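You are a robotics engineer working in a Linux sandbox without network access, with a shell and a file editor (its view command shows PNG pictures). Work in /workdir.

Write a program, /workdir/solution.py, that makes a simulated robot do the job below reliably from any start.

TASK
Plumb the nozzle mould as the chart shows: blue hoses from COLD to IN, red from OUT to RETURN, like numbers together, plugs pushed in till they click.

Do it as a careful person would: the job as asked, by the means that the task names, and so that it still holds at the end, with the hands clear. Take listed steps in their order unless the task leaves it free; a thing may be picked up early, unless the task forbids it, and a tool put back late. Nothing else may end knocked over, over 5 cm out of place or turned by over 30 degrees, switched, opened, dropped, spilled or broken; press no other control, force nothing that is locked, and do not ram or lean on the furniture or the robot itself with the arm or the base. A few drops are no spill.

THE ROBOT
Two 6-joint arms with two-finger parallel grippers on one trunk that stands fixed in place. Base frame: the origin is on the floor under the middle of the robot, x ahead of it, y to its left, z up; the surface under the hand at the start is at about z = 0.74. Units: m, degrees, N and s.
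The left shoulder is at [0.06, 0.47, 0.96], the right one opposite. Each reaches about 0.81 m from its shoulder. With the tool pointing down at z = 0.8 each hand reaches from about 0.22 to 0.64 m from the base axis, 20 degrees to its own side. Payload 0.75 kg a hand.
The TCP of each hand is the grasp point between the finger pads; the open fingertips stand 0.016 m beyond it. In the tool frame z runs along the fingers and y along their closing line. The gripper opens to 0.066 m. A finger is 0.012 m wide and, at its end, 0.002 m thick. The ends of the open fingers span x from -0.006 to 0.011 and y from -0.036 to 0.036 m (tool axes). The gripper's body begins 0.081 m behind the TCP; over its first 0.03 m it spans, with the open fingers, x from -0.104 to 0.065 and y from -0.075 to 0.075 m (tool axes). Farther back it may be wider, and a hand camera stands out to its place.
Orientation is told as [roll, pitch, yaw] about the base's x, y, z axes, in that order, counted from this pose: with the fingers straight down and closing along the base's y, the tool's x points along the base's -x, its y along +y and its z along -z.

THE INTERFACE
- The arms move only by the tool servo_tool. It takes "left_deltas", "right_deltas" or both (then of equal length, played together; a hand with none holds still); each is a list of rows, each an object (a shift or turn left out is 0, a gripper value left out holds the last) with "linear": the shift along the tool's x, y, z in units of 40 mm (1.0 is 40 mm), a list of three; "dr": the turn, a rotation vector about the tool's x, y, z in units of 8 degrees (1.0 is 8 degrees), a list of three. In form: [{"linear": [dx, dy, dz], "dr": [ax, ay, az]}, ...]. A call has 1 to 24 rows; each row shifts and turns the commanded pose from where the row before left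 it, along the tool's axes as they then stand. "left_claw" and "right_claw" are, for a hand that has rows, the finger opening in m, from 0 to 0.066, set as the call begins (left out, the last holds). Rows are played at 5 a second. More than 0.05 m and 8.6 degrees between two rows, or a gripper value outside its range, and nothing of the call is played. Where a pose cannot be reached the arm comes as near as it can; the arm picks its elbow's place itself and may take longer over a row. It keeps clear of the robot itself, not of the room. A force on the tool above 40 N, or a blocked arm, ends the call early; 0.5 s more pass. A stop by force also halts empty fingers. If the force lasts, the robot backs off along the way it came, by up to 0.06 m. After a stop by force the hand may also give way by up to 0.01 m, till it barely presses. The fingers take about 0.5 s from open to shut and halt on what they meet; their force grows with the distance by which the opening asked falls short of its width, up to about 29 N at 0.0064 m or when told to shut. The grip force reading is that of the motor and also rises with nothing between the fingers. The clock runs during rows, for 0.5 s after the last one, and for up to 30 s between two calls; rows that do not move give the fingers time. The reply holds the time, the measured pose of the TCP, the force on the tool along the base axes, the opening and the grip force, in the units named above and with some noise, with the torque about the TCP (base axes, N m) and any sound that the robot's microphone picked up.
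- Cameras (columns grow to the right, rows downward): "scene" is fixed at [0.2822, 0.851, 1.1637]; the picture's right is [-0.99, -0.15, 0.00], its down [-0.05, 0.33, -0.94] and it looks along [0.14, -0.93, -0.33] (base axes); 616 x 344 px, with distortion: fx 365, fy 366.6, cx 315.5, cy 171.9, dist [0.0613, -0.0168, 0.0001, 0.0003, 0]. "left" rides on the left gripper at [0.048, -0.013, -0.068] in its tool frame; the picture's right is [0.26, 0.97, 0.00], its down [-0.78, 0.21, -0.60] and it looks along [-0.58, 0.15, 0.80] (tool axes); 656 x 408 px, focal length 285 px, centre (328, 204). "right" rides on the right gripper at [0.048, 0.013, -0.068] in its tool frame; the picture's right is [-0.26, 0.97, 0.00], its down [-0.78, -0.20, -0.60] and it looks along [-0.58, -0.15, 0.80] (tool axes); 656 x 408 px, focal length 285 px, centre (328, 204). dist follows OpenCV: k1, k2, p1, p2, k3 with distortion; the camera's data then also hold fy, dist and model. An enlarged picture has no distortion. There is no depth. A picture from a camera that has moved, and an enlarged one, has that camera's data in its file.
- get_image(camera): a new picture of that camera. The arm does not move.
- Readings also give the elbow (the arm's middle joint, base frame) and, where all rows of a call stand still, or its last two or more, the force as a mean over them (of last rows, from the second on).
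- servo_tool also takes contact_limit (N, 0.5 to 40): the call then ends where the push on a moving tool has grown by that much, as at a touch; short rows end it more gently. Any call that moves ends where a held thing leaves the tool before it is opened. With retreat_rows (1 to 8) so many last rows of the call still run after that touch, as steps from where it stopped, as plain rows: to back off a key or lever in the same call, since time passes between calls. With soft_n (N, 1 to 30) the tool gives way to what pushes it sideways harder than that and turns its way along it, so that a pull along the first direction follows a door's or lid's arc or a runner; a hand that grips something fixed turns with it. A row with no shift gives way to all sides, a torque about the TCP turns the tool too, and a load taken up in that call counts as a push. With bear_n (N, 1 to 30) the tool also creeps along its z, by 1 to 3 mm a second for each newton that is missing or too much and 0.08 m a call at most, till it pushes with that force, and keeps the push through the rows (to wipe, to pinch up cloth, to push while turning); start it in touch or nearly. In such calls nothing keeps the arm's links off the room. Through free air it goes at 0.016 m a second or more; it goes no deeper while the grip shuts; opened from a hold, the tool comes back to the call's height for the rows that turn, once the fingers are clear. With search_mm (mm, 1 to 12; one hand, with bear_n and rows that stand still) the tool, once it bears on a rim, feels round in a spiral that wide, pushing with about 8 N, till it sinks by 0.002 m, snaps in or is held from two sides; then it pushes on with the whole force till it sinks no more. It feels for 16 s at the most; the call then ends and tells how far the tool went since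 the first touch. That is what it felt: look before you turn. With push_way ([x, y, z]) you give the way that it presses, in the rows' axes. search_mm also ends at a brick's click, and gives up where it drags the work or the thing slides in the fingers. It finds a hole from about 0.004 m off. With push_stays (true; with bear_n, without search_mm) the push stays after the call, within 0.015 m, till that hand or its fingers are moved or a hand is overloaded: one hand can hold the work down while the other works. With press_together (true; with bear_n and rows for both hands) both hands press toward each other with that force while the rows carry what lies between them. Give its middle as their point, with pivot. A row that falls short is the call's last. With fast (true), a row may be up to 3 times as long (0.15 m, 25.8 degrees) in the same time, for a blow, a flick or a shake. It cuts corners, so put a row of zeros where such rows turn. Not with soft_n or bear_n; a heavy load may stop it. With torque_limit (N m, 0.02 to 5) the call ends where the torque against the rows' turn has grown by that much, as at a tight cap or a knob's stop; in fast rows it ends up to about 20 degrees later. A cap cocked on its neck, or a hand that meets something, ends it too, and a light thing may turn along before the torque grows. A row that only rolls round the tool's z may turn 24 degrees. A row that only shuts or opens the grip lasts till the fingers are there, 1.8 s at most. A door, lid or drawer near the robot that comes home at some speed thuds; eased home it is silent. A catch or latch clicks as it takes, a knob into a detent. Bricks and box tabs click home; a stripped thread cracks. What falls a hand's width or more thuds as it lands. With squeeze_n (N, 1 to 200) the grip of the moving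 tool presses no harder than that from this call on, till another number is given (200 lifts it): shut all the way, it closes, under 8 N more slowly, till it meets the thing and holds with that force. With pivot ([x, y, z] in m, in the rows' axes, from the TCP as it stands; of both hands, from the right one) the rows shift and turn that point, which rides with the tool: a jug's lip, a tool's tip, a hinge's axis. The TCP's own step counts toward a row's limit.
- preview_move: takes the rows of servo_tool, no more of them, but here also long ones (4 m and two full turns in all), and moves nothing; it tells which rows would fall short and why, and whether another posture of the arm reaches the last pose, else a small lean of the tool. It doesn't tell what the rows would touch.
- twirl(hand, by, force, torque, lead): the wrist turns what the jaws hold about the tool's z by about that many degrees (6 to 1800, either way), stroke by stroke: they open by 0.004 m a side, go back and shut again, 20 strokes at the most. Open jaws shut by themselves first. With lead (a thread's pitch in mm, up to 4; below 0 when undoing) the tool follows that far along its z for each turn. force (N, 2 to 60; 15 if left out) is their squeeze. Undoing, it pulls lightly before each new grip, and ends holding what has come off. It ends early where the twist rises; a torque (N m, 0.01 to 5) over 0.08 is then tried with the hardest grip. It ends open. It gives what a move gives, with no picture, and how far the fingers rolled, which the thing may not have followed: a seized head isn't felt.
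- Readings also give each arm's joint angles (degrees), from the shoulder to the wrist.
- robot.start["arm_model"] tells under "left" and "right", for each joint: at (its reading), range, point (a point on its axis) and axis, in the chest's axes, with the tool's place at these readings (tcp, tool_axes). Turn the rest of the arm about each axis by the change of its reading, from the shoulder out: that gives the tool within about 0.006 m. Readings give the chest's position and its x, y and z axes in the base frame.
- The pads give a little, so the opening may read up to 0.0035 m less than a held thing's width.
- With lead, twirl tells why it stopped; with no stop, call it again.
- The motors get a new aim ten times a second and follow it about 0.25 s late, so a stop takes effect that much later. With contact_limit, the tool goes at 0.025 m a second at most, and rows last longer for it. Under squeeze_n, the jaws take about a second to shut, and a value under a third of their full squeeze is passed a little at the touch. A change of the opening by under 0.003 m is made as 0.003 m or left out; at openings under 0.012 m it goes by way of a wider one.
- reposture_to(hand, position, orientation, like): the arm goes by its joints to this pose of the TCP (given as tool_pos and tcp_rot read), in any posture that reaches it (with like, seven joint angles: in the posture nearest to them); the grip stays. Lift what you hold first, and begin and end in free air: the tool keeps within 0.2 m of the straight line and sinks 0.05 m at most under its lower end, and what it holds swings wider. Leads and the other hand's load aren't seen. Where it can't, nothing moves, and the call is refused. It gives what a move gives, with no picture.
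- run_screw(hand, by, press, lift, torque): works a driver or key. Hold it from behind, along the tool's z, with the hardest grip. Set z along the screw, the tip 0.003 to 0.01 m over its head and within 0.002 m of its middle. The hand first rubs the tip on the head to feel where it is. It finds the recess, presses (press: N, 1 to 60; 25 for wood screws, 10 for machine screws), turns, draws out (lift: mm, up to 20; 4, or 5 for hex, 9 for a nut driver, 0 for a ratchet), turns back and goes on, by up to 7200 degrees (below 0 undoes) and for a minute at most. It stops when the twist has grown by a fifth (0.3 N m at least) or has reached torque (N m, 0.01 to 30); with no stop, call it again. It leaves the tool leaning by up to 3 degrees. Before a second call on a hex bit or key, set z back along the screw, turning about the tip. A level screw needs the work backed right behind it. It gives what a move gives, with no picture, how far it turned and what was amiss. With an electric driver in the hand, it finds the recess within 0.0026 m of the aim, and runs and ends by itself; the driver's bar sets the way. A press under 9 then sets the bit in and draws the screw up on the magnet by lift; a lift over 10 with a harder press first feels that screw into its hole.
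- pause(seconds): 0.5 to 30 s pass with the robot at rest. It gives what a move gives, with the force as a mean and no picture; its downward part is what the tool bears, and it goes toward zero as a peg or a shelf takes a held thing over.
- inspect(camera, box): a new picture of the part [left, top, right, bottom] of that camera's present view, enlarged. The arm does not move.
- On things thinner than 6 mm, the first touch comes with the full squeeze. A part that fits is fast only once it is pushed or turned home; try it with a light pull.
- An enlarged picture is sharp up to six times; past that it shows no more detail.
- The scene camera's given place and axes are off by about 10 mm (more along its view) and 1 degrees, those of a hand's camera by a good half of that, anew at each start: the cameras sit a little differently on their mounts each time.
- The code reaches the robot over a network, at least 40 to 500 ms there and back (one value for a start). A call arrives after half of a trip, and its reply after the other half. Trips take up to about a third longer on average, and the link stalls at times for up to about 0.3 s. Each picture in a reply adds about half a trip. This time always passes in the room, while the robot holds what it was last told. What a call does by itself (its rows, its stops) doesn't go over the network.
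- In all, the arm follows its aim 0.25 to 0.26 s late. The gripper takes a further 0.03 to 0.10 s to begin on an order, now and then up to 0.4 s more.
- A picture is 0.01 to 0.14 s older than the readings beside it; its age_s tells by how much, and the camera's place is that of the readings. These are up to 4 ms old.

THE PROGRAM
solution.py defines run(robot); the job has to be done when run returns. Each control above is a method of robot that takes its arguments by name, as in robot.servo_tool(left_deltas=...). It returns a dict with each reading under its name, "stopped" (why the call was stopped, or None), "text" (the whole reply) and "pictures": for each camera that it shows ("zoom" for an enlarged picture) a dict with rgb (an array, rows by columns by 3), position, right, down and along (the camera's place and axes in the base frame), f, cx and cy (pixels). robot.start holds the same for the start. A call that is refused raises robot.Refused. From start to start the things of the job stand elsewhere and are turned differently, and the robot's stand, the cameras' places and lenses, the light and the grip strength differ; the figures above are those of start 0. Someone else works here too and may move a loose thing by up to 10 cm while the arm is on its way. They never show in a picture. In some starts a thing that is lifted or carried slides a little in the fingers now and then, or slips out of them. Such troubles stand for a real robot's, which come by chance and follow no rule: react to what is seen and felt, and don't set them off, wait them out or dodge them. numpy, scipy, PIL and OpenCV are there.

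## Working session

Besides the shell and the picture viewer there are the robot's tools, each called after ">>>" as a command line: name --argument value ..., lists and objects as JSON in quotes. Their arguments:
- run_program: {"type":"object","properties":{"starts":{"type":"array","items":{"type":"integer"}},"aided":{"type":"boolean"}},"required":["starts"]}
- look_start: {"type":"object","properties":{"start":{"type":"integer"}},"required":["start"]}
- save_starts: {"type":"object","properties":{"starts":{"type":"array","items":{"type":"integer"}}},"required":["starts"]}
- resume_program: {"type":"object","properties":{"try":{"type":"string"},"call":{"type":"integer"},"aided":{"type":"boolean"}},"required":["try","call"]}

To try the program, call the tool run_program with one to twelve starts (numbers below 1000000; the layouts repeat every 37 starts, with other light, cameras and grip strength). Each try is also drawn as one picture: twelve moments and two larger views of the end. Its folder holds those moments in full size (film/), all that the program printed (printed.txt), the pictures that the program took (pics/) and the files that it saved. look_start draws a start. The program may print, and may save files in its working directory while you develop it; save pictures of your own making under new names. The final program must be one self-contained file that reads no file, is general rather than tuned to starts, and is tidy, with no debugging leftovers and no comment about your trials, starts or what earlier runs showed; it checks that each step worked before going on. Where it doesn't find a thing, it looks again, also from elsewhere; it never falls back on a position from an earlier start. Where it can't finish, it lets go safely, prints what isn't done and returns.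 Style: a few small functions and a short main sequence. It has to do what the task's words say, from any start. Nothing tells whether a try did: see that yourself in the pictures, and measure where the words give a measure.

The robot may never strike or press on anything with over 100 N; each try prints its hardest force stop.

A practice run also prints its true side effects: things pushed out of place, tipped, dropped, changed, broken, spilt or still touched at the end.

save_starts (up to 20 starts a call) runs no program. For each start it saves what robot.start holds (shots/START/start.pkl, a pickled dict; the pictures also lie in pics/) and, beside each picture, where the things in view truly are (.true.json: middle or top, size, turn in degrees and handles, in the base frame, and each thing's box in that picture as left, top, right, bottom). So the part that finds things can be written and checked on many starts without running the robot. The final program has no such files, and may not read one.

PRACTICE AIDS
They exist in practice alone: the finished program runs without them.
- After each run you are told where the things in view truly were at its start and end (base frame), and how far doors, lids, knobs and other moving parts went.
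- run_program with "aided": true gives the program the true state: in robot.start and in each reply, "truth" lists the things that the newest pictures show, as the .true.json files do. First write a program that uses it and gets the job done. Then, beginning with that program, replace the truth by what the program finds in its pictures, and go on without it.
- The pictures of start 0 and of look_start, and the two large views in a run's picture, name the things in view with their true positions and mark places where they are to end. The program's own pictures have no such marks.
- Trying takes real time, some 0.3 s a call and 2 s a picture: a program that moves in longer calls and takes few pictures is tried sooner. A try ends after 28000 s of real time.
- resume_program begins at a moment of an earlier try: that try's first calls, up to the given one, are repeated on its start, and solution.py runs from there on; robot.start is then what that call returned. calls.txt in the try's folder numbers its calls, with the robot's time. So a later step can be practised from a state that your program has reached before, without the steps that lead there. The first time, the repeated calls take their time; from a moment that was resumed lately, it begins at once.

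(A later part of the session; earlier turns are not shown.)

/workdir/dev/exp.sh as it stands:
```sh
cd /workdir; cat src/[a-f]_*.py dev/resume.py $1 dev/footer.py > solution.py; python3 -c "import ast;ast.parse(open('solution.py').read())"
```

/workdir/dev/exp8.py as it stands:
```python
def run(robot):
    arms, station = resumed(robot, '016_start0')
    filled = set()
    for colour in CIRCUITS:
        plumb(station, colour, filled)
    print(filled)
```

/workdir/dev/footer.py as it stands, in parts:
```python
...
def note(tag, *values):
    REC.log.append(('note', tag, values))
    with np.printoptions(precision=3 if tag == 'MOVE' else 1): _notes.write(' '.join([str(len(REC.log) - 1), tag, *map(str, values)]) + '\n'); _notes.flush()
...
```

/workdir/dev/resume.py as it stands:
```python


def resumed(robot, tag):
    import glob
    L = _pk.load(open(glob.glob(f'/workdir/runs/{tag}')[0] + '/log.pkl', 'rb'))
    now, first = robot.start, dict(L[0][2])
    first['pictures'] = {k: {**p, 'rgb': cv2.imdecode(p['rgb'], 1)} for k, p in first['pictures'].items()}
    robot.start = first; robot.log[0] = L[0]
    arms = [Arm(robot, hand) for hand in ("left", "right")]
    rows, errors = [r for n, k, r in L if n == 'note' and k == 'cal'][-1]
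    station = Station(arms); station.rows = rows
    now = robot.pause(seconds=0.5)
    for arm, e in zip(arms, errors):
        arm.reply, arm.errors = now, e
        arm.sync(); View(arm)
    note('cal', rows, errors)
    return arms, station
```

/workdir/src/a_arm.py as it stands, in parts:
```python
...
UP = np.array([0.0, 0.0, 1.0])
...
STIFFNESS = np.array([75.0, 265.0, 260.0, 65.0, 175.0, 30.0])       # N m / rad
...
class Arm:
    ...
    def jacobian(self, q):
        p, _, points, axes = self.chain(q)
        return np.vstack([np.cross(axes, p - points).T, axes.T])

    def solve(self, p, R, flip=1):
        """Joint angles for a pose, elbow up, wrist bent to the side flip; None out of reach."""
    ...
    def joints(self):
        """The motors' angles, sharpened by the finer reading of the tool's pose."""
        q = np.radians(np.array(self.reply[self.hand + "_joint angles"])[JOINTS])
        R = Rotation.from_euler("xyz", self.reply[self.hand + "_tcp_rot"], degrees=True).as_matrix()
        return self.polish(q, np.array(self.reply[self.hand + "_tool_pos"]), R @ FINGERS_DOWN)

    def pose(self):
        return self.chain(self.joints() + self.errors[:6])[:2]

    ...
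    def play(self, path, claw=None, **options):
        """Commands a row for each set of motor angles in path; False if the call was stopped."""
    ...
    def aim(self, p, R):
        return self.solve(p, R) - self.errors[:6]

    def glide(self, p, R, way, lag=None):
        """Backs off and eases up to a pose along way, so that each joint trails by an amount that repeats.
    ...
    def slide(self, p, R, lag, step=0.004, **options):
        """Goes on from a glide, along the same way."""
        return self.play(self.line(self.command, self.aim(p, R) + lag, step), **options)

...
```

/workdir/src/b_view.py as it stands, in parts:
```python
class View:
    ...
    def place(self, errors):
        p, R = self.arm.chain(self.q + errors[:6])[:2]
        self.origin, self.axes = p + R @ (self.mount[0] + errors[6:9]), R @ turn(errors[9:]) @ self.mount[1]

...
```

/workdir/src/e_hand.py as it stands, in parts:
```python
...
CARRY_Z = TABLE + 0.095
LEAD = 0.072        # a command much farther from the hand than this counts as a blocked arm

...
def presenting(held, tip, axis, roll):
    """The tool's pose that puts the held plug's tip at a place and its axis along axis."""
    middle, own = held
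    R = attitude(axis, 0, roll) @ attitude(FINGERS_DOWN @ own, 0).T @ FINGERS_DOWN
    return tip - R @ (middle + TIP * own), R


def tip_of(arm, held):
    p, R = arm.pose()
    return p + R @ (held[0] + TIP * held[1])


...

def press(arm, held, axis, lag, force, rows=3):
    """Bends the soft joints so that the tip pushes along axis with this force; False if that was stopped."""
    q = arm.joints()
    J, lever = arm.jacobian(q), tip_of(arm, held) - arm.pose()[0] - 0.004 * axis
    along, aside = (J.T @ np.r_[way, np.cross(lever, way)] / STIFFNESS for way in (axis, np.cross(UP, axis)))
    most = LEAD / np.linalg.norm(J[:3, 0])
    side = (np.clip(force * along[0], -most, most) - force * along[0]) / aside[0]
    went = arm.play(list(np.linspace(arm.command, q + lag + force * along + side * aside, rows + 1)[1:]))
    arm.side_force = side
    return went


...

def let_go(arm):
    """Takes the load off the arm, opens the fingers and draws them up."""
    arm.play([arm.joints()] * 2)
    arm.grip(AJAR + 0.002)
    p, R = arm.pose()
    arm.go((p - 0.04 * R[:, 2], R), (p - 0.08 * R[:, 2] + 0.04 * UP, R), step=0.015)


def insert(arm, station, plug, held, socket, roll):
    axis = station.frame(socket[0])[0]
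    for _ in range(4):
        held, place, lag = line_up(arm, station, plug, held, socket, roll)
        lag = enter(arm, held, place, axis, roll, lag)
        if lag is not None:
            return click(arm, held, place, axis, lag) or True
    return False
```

View /workdir/start0/pics/000_scene.png

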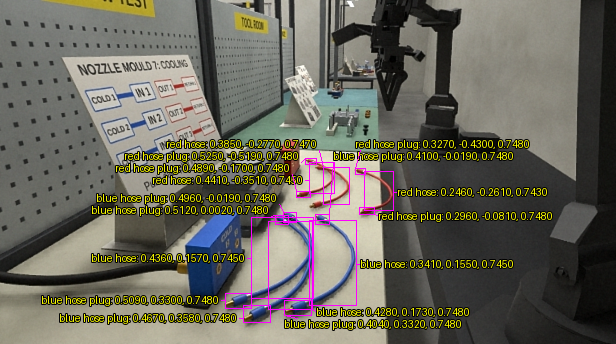

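```bash
cd /workdir; grep -E "MOVE|push|enter|press" runs/023_start0/notes.txt | cut -c1-130 | head -110
```

```text
17 MOVE [ 0.512 -0.003  0.746] (1, 0) 17 left 35 0 0
37   enter [ 1.1 -0.7 -0.3] [-10.0, 12.4, 3.2]
39   press [2.7 0.  0.1] [-12.1, 9.9, 0.2]
41   press [4.3 0.3 0. ] [-8.5, 0.9, 1.3]
43   push 13 0 [8.  0.1 0.8] [-0.  -0.8 -0.1] [-17.7, 8.3, 1.3]  
45   push 16 0 [8.6 0.  0.6] [-0.  -1.1 -0.1] [-18.4, 6.1, 0.1]  
47   push 18 0 [ 9.6 -0.4  0.7] [-0.  -1.2 -0.1] [-26.7, 11.8, 2.0]  
49   push 20 0 [ 9.9 -0.7  0.8] [-0.  -1.5 -0.1] [-23.4, 5.6, 1.4]  
51   push 22 0 [10.5 -0.8  0.9] [-0.  -1.6  0. ] [-28.6, 11.2, -0.1]  
53   push 24 -2 [11.2 -0.8  1.1] [-0.  -1.6  0. ] [-30.0, 10.9, 0.9]  
55   push 26 -4 [13.8 -1.   1.1] [-0.  -1.6  0.1] [-30.5, 11.9, -0.8]  
57   push 29 -6 [16.2 -0.4  2.2] [-0.  -1.5  0.4] [-8.3, 10.0, 0.5] snap stopped in row 1 (left hand): the force on the tool passe
71 MOVE [ 0.495 -0.024  0.748] (1, 1) 23 left 35 0 -12
93   enter [1.8 0.1 0.5] [-10.3, 12.4, 1.8]
95   press [ 2.9  0.1 -0.2] [-10.4, 8.0, 0.3]
97   press [ 4.9 -0.1 -0.3] [-16.6, 11.6, 2.1]
99   push 13 0 [ 8.1 -0.1  0.8] [-0.  -1.5 -0.1] [-11.3, 1.6, -0.5]  
101   push 16 0 [ 8.4 -0.5  0.8] [-0.  -1.9 -0.2] [-17.9, 2.8, 1.1]  
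103   push 18 0 [ 9.  -0.5  0.5] [-0.1 -2.2 -0.1] [-24.4, 8.7, 0.5]  
105   push 20 -1 [ 9.2 -0.7  0.5] [-0.1 -2.3 -0.1] [-28.1, 12.9, 1.0]  
107   push 22 -3 [10.3 -1.2  0.4] [-0.1 -2.  -0.2] [-20.8, 4.4, 2.2]  
109   push 24 -5 [10.2 -0.3  0.8] [-0.  -1.7 -0.4] [-3.7, 4.9, 2.2]  stopped in row 3 (left hand): the force on the tool passed it
111   push 26 -7 [10.6 -1.   0.2] [-0.1 -2.2 -0.5] [-33.5, 19.6, -1.7]  
113   push 29 -10 [10.5 -0.4  0.9] [-0.1 -2.  -0.6] [-2.4, 2.8, 3.2]  stopped in row 1 (left hand): the force on the tool passed i
115   push 32 -12 [10.5 -0.4  1. ] [-0.1 -2.  -0.5] [-4.1, 2.9, 1.6]  stopped in row 3 (left hand): the force on the tool passed i
117   push 35 -15 [11.1 -1.4  0.6] [-0.1 -2.  -0.4] [-28.9, 12.9, -4.7]  
131 MOVE [ 0.41  -0.023  0.748] (1, 2) 30 right 35 7 0
154   enter [ 0.6  0.5 -0.6] [-12.4, -14.5, 4.0]
156   press [ 1.1  0.2 -0.2] [-12.3, -9.2, 2.4]
158   press [ 2.9 -0.2  0.4] [-13.4, -7.3, 1.5]
160   push 13 0 [ 4.4 -0.7  0.5] [0.  0.2 0.3] [-16.9, -8.4, 0.5]  
162   push 16 0 [ 8.2 -1.2  1.5] [-0.   0.5  0.7] [-12.6, 1.4, 0.2]  
164   push 18 0 [ 8.8 -1.3  1.3] [-0.   0.7  0.8] [-23.1, -8.4, 1.8]  
166   push 20 0 [ 9.7 -1.3  1.3] [-0.   0.6  0.9] [-27.6, -10.9, 2.2]  
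168   push 22 2 [12.3 -1.   1.9] [-0.   0.2  1.3] [-14.9, 4.2, -1.5]  
170   push 24 4 [14.  -1.3  2.2] [-0.   0.2  1.6] [-26.0, -10.3, 0.2] snap 
185 MOVE [0.386 0.247 0.747] (0, 2) 0 left 25 0 0
203   enter [ 0.2 -0.1 -0.6] [-10.1, 5.4, 0.8]
205   press [ 0.7  1.3 -0.7] [-12.0, 5.5, 0.8]
207   press [ 0.7  1.3 -0.6] [-9.3, 0.7, 1.9]
221   enter [ 0.5  0.2 -1.6] [-10.5, 6.3, 1.3]
223   press [ 0.6 -0.2 -2. ] [-13.6, 4.9, 2.2]
225   press [ 0.6 -0.2 -2.3] [-20.6, 6.4, 1.9]
233   enter [ 2.4 -0.2 -0.2] [-9.4, 6.4, 2.5]
235   press [ 3.2 -0.  -0.1] [-11.2, 3.6, 2.4]
237   press [ 3.4 -0.2 -0.2] [-19.2, 5.2, 3.8]
239   push 13 0 [ 3.7 -0.3  0.9] [-0.  -0.1 -1.3] [-20.8, 5.2, 3.3]  
241   push 16 0 [ 4.5 -0.6  2.7] [-0.  -0.1 -1.4] [-27.4, 6.9, 2.4]  
243   push 18 0 [ 5.6 -0.8  4.7] [-0.  -0.  -1.5] [-26.8, 6.2, 3.4]  
245   push 20 0 [10.1 -1.5 10.5] [-0.   0.1 -1.2] [-26.6, 4.4, 7.3]  
247   push 22 0 [21.  -0.4 19.8] [0.  0.4 0.3] [-17.4, 0.8, 3.8]  
249   push 24 0 [25.8 -0.3 23. ] [-0.   0.4  0.7] [-27.0, 3.8, 2.6]  
251   push 26 0 [25.3 -0.4 22.9] [0.  0.1 0.2] [-1.7, 0.7, 0.4]  stopped in row 3 (left hand): the force on the tool passed its li
253   push 29 0 [25.3 -0.8 22.8] [0.  0.2 0.2] [-3.2, 2.3, 0.7]  stopped in row 2 (left hand): the force on the tool passed its li
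255   push 32 0 [25.3 -1.2 22.5] [0.  0.2 0.1] [-3.5, 1.4, 0.4]  stopped in row 2 (left hand): the force on the tool passed its li
257   push 35 0 [26.  -1.9 22. ] [-0.   0.1  0.4] [-38.3, 2.9, -6.2]  
271 MOVE [0.489 0.277 0.747] (0, 1) 0 left 25 0 0
293   enter [2.4 0.8 0.2] [-8.2, 4.4, 3.7]
295   press [2.8 0.4 0.2] [-8.5, 3.0, 1.4]
297   press [2.8 0.2 0.1] [-15.8, 3.3, 0.1]
299   push 13 0 [ 3.8 -0.1  0.1] [ 0.   0.2 -0. ] [-16.2, 3.1, -1.1]  
301   push 16 0 [ 5.6 -0.2  0.6] [0.  0.3 0.2] [-15.7, 0.2, -0.2]  
303   push 18 0 [8.1 0.4 1.9] [0.  0.3 0.4] [-17.9, 2.3, -2.3]  
305   push 20 0 [8.7 0.  1.8] [0.  0.5 0.3] [-28.0, 5.9, -0.4]  
307   push 22 0 [ 8.9 -0.2  1.7] [0.  0.3 0. ] [-30.7, 5.8, -1.2]  
309   push 24 0 [ 9.  -0.3  1.8] [ 0.   0.1 -0.1] [-29.1, 3.7, -2.0]  
311   push 26 0 [ 9.4 -0.3  1.8] [ 0.   0.4 -0.1] [-28.4, 3.6, -2.1]  
313   push 29 0 [ 9.6 -0.6  1.8] [ 0.   0.1 -0.3] [-36.4, 4.5, -1.6]  
315   push 32 0 [ 9.8 -0.7  1.8] [-0.   0.  -0.4] [-39.5, 5.6, -2.8]  
317   push 35 0 [ 9.7 -0.   2.3] [-0.  -0.  -0.5] [-3.3, 2.7, -0.1]  stopped in row 1 (left hand): the force on the tool passed it
331 MOVE [0.452 0.328 0.747] (0, 0) 2 left 20 0 0
349   enter [ 1.8 -0.3 -0. ] [-9.6, 4.0, 1.9]
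351   press [3.5 0.2 1.1] [-8.8, 2.0, 2.0]
353   press [4.7 0.2 1.6] [-16.4, 2.7, -0.1]
355   push 13 0 [ 5.4 -0.1  1.5] [-0.  -0.8 -0.3] [-16.7, 1.7, -0.2]  
357   push 16 0 [ 6.  -0.2  1.3] [-0.  -0.9 -0.7] [-20.0, 1.0, 0.3]  
359   push 18 0 [ 6.3 -0.2  1.3] [-0. -1. -1.] [-27.5, 4.2, -1.6]  
361   push 20 0 [ 7.8 -0.1  1.5] [-0.  -1.2 -1.2] [-27.3, 3.0, -2.8]  
363   push 22 0 [ 8.3 -0.2  1.6] [-0.  -1.3 -1.3] [-30.8, 4.3, -2.7]  
365   push 24 0 [ 8.5 -0.3  1.5] [-0.1 -1.5 -1.8] [-33.7, 5.2, -1.8]  
367   push 26 0 [ 8.6 -0.4  1.4] [-0.1 -1.6 -2. ] [-35.5, 3.2, -4.2]  
369   push 29 0 [ 8.8 -0.4  1.3] [-0.1 -1.7 -2.5] [-38.8, 3.9, -4.4]  
371   push 32 0 [ 8.5 -0.1  1.5] [-0.1 -1.7 -2.7] [1.1, 0.5, 1.0]  stopped in row 1 (left hand): the force on the tool passed its 
373   push 35 0 [ 9.6 -0.   1.9] [-0.1 -1.5 -2.9] [1.2, -0.2, 2.0]  stopped in row 2 (left hand): the force on the tool passed its
388 MOVE [ 0.487 -0.175  0.747] (2, 2) 28 right 20 -14 0
406   enter [1.5 0.8 0.9] [-12.1, -8.8, 1.8]
408   press [2.9 0.5 0. ] [-15.5, -8.8, 1.2]
410   press [4.4 0.  0.1] [-18.5, -7.9, 1.6]
412   push 13 0 [ 7.6 -0.1  1. ] [0.  0.3 0.1] [-19.6, -6.3, -1.0]  
414   push 16 0 [ 8.7 -0.1  1. ] [0.  0.3 0.1] [-19.7, -2.6, -0.2]  
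416   push 18 0 [ 9.6 -0.1  0.8] [0.  0.5 0.1] [-23.7, -5.7, 0.9]  
418   push 20 0 [ 9.9 -0.2  0.7] [0.  0.9 0.1] [-28.2, -6.5, -0.8]  
420   push 22 0 [10.3 -0.2  0.9] [0.  1.  0.1] [-26.6, -4.3, -0.5]  
422   push 24 0 [12.2 -0.4  1.4] [-0.   1.3  0.2] [-23.9, -2.2, -1.6]  
424   push 26 0 [14.6 -0.4  1.5] [-0.   1.4  0.2] [-29.8, -4.0, -2.7] snap 
438 MOVE [ 0.435 -0.102  0.748] (2, 1) 10 right 20 0 0
463 MOVE [ 0.442 -0.092  0.747] (2, 1) 9 right 20 0 0
487   enter [ 1.7  0.6 -0.2] [-14.3, -11.0, 2.7]
489   press [ 3.1 -0.   0. ] [-10.3, -5.1, 2.1]
491   press [ 5.  -0.3 -0. ] [-14.4, -4.7, 2.0]
493   push 13 0 [ 7.7 -0.6  0.1] [ 0.   0.9 -0.5] [-21.7, -8.1, -1.7]  
495   push 16 0 [ 9.2 -0.5 -0.1] [-0.   1.1 -0.7] [-22.2, -6.6, 0.6]  
497   push 18 0 [10.2 -0.5 -0.2] [-0.   1.3 -0.8] [-31.8, -11.3, 2.1]  
499   push 20 0 [10.5 -0.5 -0.2] [-0.   1.5 -1. ] [-33.2, -9.7, 0.9]  
501   push 22 0 [14.  -0.6  0.3] [-0.   1.8 -0.7] [-25.7, -4.5, -0.7] snap 
515 MOVE [ 0.295 -0.084  0.747] (2, 0) 18 right 35 0 0
539   enter [1.2 0.5 0.3] [-13.0, -13.2, 4.1]
541   press [2.4 0.1 0.4] [-12.9, -9.6, 1.5]
543   press [ 3.5 -0.   0.4] [-14.9, -8.7, 2.3]
545   push 13 0 [ 6.8 -0.5  1.3] [0.  0.3 0. ] [-15.1, -4.4, -1.9]  
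```

View /workdir/runs/023_start0/film.png

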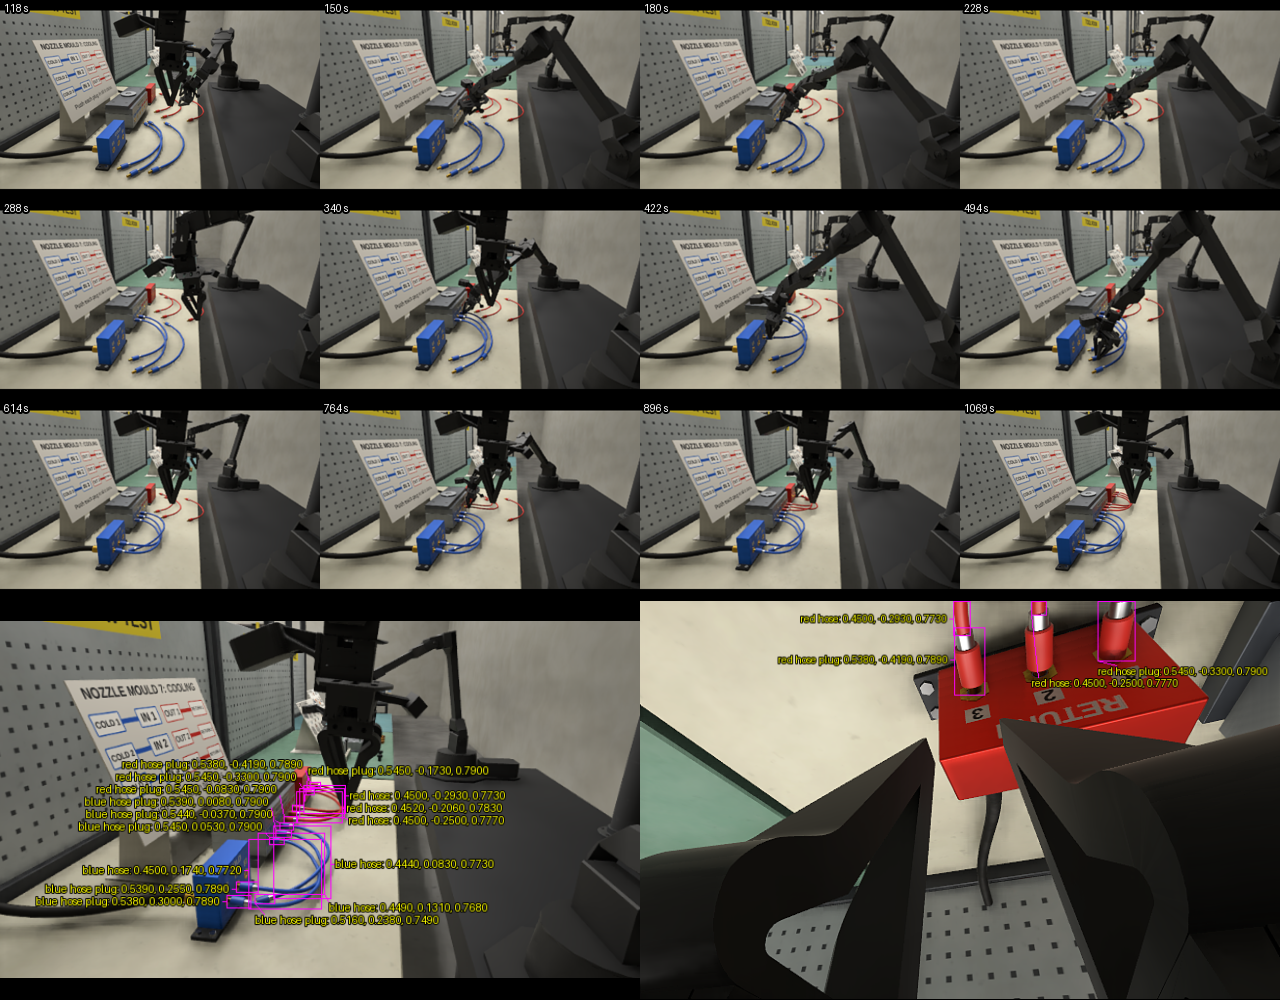

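```bash
cd /workdir; cp -r src dev/src_ctx3; python3 - <<'E'
import re
s=open('src/e_hand.py').read()
a=s.index('def press('); b=s.index('def let_go(')
new='''def astray(arm, held, place, axis, roll):
    """How far each joint is from holding the plug true, as deep and as far aside as its tip now is."""
    tip = tip_of(arm, held)
    return arm.aim(*presenting(held, np.r_[tip[:2], place[2]], axis, roll)) - arm.joints()


def press(arm, held, axis, lag, force, rows=3):
    """Bends the soft joints so that the tip pushes along axis with this force; False if that was stopped."""
    q = arm.joints()
    J, lever = arm.jacobian(q), tip_of(arm, held) - arm.pose()[0] - 0.004 * axis
    along, aside = (J.T @ np.r_[way, np.cross(lever, way)] / STIFFNESS for way in (axis - DIP * UP, np.cross(UP, axis)))
    most = LEAD / np.linalg.norm(J[:3, 0])
    side = (np.clip(force * along[0], -most, most) - force * along[0]) / aside[0]
    went = arm.play(list(np.linspace(arm.command, q + lag + force * along + side * aside, rows + 1)[1:]))
    arm.side_force = side
    return went


def enter(arm, held, place, axis, roll, lag):
    """Brings the tip before the hole until it arrives true, then slides it in; gives the lag, or None on a miss."""
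    for _ in range(8):
        lag = lag + 0.6 * (arm.glide(*presenting(held, place - 0.002 * axis, axis, roll), axis, lag) - lag)
        off = tip_of(arm, held) - place
        note('  glide', off * 1e3, np.degrees(lag))
        if np.linalg.norm(np.cross(off, axis)) < 0.0007:
            break
    arm.slide(*presenting(held, place + 0.002 * axis, axis, roll), lag, step=0.0015)
    note('  enter', (tip_of(arm, held) - place) * 1e3, arm.reply[arm.hand + '_ft_force'])
    for force in 5, 9:
        press(arm, held, axis, lag + astray(arm, held, place, axis, roll), force)
        note('  press', (tip_of(arm, held) - place) * 1e3, arm.reply[arm.hand + '_ft_force'])
    if (tip_of(arm, held) - place) @ axis > 0.0018:
        return lag
    arm.slide(*presenting(held, place - 0.015 * axis, axis, roll), lag - 1.2 * arm.drag)
    return None


def click(arm, held, place, axis, roll, lag):
    """Pushes straight along the socket, harder step by step, till the plug is heard to snap in."""
    arm.sounds.clear()
    first = lag
    for force in 12, 14, 16, 18, 20, 21, 22, 23, 24, 25, 26, 27, 28, 29, 30:
        off = astray(arm, held, place, axis, roll)
        lag = lag + 0.5 * off
        went = press(arm, held, axis, lag + off, force, 2)
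        q = arm.joints()
        note('  push', force, round(arm.side_force), (tip_of(arm, held) - place) * 1e3, np.degrees(arm.pose()[1] @ held[1] - axis)[1:], arm.reply[arm.hand + '_ft_force'],
             np.linalg.solve(arm.jacobian(q).T, STIFFNESS * (lag - first))[:3], arm.sounds[-1], (arm.reply['stopped'] or '')[30:55])
        if "snap" in "".join(arm.sounds):
            return True
        if abs(tip_of(arm, held)[2] - place[2]) > 0.005:
            return False
    return False


'''
s=s[:a]+new+s[b:]
s=s.replace("click(arm, held, place, axis, lag) or True","click(arm, held, place, axis, roll, lag) or True")
s=s.replace("LEAD = 0.072 ","DIP = 0.12\nLEAD = 0.072 ")
open('src/e_hand.py','w').write(s)
E
sh dev/exp.sh dev/exp8.py
```

```text
(no output)
```

>>> resume_program --try "016_start0" --call 59

```text
start 0: the program ran to its end; ended at 950 s after 406 calls; force stops 0; side effects: none; picture: runs/024_start0/film.png
truly, at the start (base frame, m): blue hose middle [0.428, 0.173, 0.748]; blue hose plug middle [0.467, 0.358, 0.748], turned -41.0 degrees; blue hose plug middle [0.512, 0.002, 0.748], turned -129.0 degrees; blue hose middle [0.341, 0.155, 0.745]; blue hose plug middle [0.404, 0.332, 0.748], turned -48.0 degrees; blue hose plug middle [0.41, -0.019, 0.748], turned -130.0 degrees; blue hose middle [0.436, 0.157, 0.745]; blue hose plug middle [0.509, 0.33, 0.748], turned -50.0 degrees; blue hose plug middle [0.496, -0.019, 0.748], turned -131.0 degrees; red hose middle [0.246, -0.261, 0.743]; red hose plug middle [0.296, -0.081, 0.748], turned -44.0 degrees; red hose plug middle [0.327, -0.43, 0.748], turned -126.0 degrees; red hose middle [0.441, -0.351, 0.745]; red hose plug middle [0.489, -0.17, 0.748], turned -43.0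 degrees; red hose plug middle [0.525, -0.519, 0.748], turned -124.0 degrees; red hose middle [0.385, -0.277, 0.747]
truly, at the end (base frame, m): blue hose middle [0.453, 0.176, 0.779]; blue hose plug middle [0.545, 0.3, 0.79], turned -90.0 degrees; blue hose plug middle [0.545, 0.053, 0.79], turned -90.0 degrees; blue hose middle [0.453, 0.086, 0.782]; blue hose plug middle [0.545, 0.21, 0.79], turned -91.0 degrees; blue hose plug middle [0.545, -0.038, 0.79], turned -90.0 degrees; blue hose middle [0.454, 0.132, 0.775]; blue hose plug middle [0.545, 0.255, 0.79], turned -90.0 degrees; blue hose plug middle [0.544, 0.008, 0.79], turned -91.0 degrees; red hose middle [0.453, -0.206, 0.782]; red hose plug middle [0.545, -0.083, 0.79], turned -89.0 degrees; red hose plug middle [0.545, -0.33, 0.79], turned -90.0 degrees; red hose middle [0.454, -0.296, 0.774]; red hose plug middle [0.545, -0.173, 0.79], turned -90.0 degrees; red hose plug middle [0.545, -0.42, 0.79], turned -89.0 degrees; red hose middle [0.453, -0.252, 0.778]
{(0, 1), (1, 2), (2, 1), (0, 0), (3, 1), (1, 1), (2, 0), (3, 0), (0, 2), (2, 2), (1, 0), (3, 2)}
calls 637 real 537 cpu 32
```

```bash
cd /workdir; grep -c snap runs/024_start0/notes.txt; grep -E "MOVE|push" runs/024_start0/notes.txt | cut -c5-130 | sed 's/  */ /g' | head -75
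```

```text
12
OVE [ 0.512 -0.003 0.747] (1, 0) 16 left 35 0 0
 push 12 0 [ 6. -0.2 0.4] [-0.5 0. ] [-13.1, 5.9, 0.7] [-1.3 1.8 -0.4] 
 push 14 0 [ 7.2 -0.3 0.4] [-0.2 0.2] [-11.5, 0.2, 1.9] [ 0.5 -1. -0.8] 
 push 16 0 [ 8.5 -0.6 0.2] [0. 0.1] [-22.5, 10.3, 3.6] [ 7.9 -10.4 -0.2] 
 push 18 0 [ 9.4 -0.7 0.1] [ 0.1 -0.1] [-26.7, 12.1, 4.1] [ 12.2 -15.7 0.1] 
 push 20 0 [ 9.9 -1. -0.1] [ 0.2 -0.1] [-29.8, 14.0, 5.0] [ 3.4 -4.2 -0.7] 
 push 21 0 [13.8 -0.7 -0.2] [-0.3 0.1] [-19.3, 0.3, 3.0] [-7. 9.4 -1.4] snap 
OVE [ 0.495 -0.024 0.747] (1, 1) 21 left 35 0 -12
 push 12 0 [ 5.1 -0.6 0. ] [-0.1 0.3] [-15.7, 8.2, 1.2] [ 2.5 -3.5 0.1] 
 push 14 0 [ 8.3 -0.3 0.7] [-0.1 0.1] [-17.3, 8.3, 2.8] [ 8.2 -9.9 1.1] 
 push 16 0 [ 9.2 -0.8 0.6] [ 0.2 -0. ] [-24.3, 10.5, 5.7] [ 8.7 -10. 0.7] 
 push 18 0 [ 9.4 -0.8 0.4] [ 0.1 -0. ] [-21.7, 5.8, 5.1] [ 8.5 -9.4 0.4] 
 push 20 -1 [10.4 -0.8 0.4] [ 0.4 -0.1] [-18.8, 2.9, 4.4] [ 7. -7.2 0. ] 
 push 21 -2 [11.5 -0.8 0.4] [-0.1 0.1] [-24.5, 8.7, 3.9] [ 9. -9.4 0.2] 
 push 22 -3 [13.7 -0.7 0.7] [-0.3 0.3] [-22.7, 7.6, 2.4] [ 14. -15.8 0.3] 
 push 23 -4 [16.2 -0.9 0.5] [-0.2 0.2] [-28.6, 13.8, 3.3] [ 25.4 -29.8 0.9] snap 
MOVE [ 0.409 -0.022 0.749] (1, 2) 29 right 35 7 0
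 push 12 0 [ 7. -0.3 0.4] [0.8 0.3] [-12.4, -3.2, 0.3] [1.2 1.1 0.1] 
 push 14 0 [ 8.3 -0.2 0.3] [0.2 0.3] [-22.8, -12.7, 2.2] [10.2 13.5 0.4] 
 push 16 0 [ 9. -0.4 -0. ] [ 0. -0.1] [-21.0, -7.9, 2.2] [12.5 15.8 0.7] 
 push 18 0 [ 9.8 -0.5 0.1] [-0.4 -0.3] [-30.5, -13.8, 4.9] [5.2 6. 0.1] 
 push 20 0 [10.3 -0.5 0. ] [-0.8 -0.3] [-20.3, 0.0, 4.1] [-6. -9.1 -1. ] 
 push 21 1 [14. -0.9 0.5] [-0.2 -0. ] [-18.5, -0.5, 1.7] [-16.4 -23. -1.7] snap 
MOVE [0.385 0.253 0.749] (0, 2) 0 left 25 0 0
 push 12 0 [ 5.4 -0.1 0.1] [-0.3 0.3] [-12.0, 1.0, 0.7] [-0.2 -0.3 0.6] 
 push 14 0 [ 7.4 -0.2 0.3] [-0.2 0.3] [-15.1, 3.4, -2.1] [ 8.4 -6.1 2.3] 
 push 16 0 [ 9.5 -0.2 0.7] [-0.3 0.3] [-17.1, 1.9, -0.3] [13.1 -8.5 3.2] 
 push 18 0 [10.4 -0.2 0.6] [-0.2 -0.1] [-26.0, 5.9, 1.9] [ 18.2 -11.2 3.7] 
 push 20 0 [11.2 -0.2 0.7] [ 0.2 -0.3] [-23.3, 2.3, 3.5] [15.8 -9.7 2.6] 
 push 21 0 [11.6 -0.3 0.6] [ 0.2 -0.3] [-29.3, 7.0, 3.4] [ 8.7 -5.1 0.6] 
 push 22 0 [15.6 -0.4 0.4] [0.1 0.1] [-19.7, 0.1, 3.4] [ 1.7 -0.6 -1.4] snap 
MOVE [0.492 0.285 0.747] (0, 1) 0 left 25 0 0
 push 12 0 [ 8.6 -0.2 -0.2] [-0.2 0. ] [-17.5, 3.6, 0.2] [-0.3 0.1 -0. ] 
 push 14 0 [ 9.2 -0.2 -0.3] [-0. -0.3] [-19.9, 3.3, 1.7] [ 0.1 -0.5 0.2] 
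 push 16 0 [10. -0.2 -0.4] [ 0.4 -0.1] [-20.2, 3.5, 3.9] [-4.2 1.1 -1.4] 
 push 18 0 [10.6 -0.4 -0.5] [-0.1 -0.2] [-27.2, 5.4, 3.0] [-7. 3.7 -1.6] 
 push 20 0 [10.7 -0.7 -0.5] [-0.1 -0.2] [-27.0, 4.3, 2.6] [-10. 4.9 -2.2] 
 push 21 0 [10.7 -0.6 -0.5] [-0.1 -0.2] [-27.6, 5.6, 2.0] [-13. 6.2 -2.9] 
 push 22 0 [14.5 -0.2 1.1] [0. 0.6] [-18.8, 0.2, -0.8] [-16.7 8.1 -3.7] snap 
MOVE [0.447 0.322 0.747] (0, 0) 2 left 20 0 0
 push 12 0 [ 5.3 -0.1 -0.2] [-0.2 -0. ] [-17.3, 2.6, -0.4] [ 3.1 -1.9 1.3] 
 push 14 0 [8.3 0.1 0. ] [-0.1 0.1] [-14.4, 0.4, -0.9] [ 2.7 -2.1 1.3] 
 push 16 0 [ 9.4 -0.1 0.1] [0.1 0.2] [-15.1, -0.1, 2.3] [ 3.7 -2.4 1.6] 
 push 18 0 [10.2 -0.1 0.2] [-0. -0.] [-25.6, 3.9, 2.6] [ 6.5 -3.3 2.5] 
 push 20 0 [10.4 -0.2 0.1] [-0. -0.1] [-27.6, 3.8, 2.5] [ 6.2 -3.4 2.2] 
 push 21 0 [11. -0.2 -0. ] [ 0.2 -0.1] [-26.1, 1.7, 4.5] [ 4.3 -2.9 1.4] 
 push 22 0 [14. -0.5 0.2] [-0.1 0.3] [-21.5, 1.1, -0.5] [ 2. -1.8 0.6] snap 
MOVE [ 0.487 -0.175 0.747] (2, 2) 26 right 35 7 0
 push 12 0 [ 7.2 -0.3 1.1] [0.1 0.2] [-15.9, -4.9, 0.9] [ 0.9 1.2 -0.3] 
 push 14 0 [ 8.6 -0.2 0.7] [-0.1 0.1] [-21.4, -7.1, 3.3] [ 4.3 4.2 -0. ] 
 push 16 0 [ 9.3 -0.5 0.6] [-0. -0.3] [-24.6, -7.7, 5.2] [ 4.8 4.1 -0.4] 
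 push 18 0 [10.4 -0.1 -1.2] [-0.5 -0.1] [-24.1, -5.0, 7.8] [-0.2 0.1 -3.7] 
 push 20 0 [11.9 -0. -1.1] [ 0.2 -0.1] [-19.7, -1.9, 0.9] [-4. -4.2 -3.2] 
 push 21 0 [14.8 -0.5 -0. ] [0. 0.1] [-24.0, -4.1, 3.3] [-4.8 -4.4 -2.5] snap 
MOVE [ 0.435 -0.102 0.747] (2, 1) 11 right 20 0 0
 push 12 0 [ 7.2 -0.3 0.1] [0.4 0.1] [-19.4, -7.4, -0.1] [-9.2 -8.4 -1.8] 
 push 14 0 [ 8.4 -0.3 -0. ] [0.1 0. ] [-20.0, -6.3, 1.2] [-6.5 -5.8 -1.5] 
 push 16 0 [ 8.8 -0.4 -0. ] [-0.1 -0. ] [-18.5, -2.9, 1.2] [-3.2 -2.6 -0.9] 
 push 18 0 [ 9.9 -0.4 -0.3] [-0.2 -0.2] [-25.0, -6.3, 3.1] [-1.3 -0.6 -0.6] 
 push 20 0 [10.3 -0.5 -0.2] [-0.2 -0.1] [-26.1, -5.7, 3.5] [-8.2 -6.6 -1.6] 
 push 21 0 [14.4 -0.6 0.1] [-0. 0.3] [-25.7, -6.6, 2.1] [-12.2 -10.3 -2.1] snap 
MOVE [ 0.295 -0.084 0.747] (2, 0) 17 right 35 0 0
 push 12 0 [ 4.6 -0.3 0.2] [0.1 0.2] [-18.9, -8.6, 1.6] [1.5 1.2 0.6] 
 push 14 0 [ 7.7 -0.9 0.9] [0.2 0.3] [-18.1, -8.6, 1.8] [5.1 5.1 1.3] 
 push 16 0 [ 9.1 -0.8 0.8] [-0.2 0. ] [-25.5, -12.5, 4.7] [9.2 9.4 1.6] 
 push 18 0 [ 9.6 -0.8 0.8] [-0.3 0. ] [-27.0, -10.4, 5.6] [5.9 4.6 0.7] 
 push 20 0 [10.1 -0.7 0.5] [ 0.1 -0.2] [-28.4, -10.7, 5.3] [ 1.1 -2.4 -0.4] 
 push 21 0 [11.7 -0.9 0.7] [ 0.1 -0.1] [-21.0, -4.5, 2.0] [-3.2 -7. -2. ] 
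 push 22 0 [14.4 -0.9 0.6] [-0. 0.1] [-24.3, -3.2, 4.0] [-3.4 -6.8 -2.8] snap 
MOVE [ 0.316 -0.366 0.747] (3, 0) 2 right 20 0 0
 push 12 0 [ 4.5 -0.2 0.6] [-0.2 -0. ] [-17.6, -2.4, 3.1] [-5.5 -1.1 -1.8] 
 push 14 0 [ 7.8 -0.3 0.6] [0.3 0.3] [-17.3, -0.6, 0.9] [-6.8 -2.2 -2.9] 
 push 16 0 [ 9.2 -0.4 0.4] [0.2 0. ] [-24.8, -3.6, 2.4] [-0.9 -0. -1.7] 
 push 18 0 [10.2 -0.4 0.5] [ 0. -0.3] [-25.4, -3.2, 4.6] [ 0. 0.6 -1.9] 
 push 20 0 [13.8 -0.2 0.7] [-0.1 0.7] [-21.8, -1.7, 1.3] [-4.6 -0.8 -4.1] snap 
```

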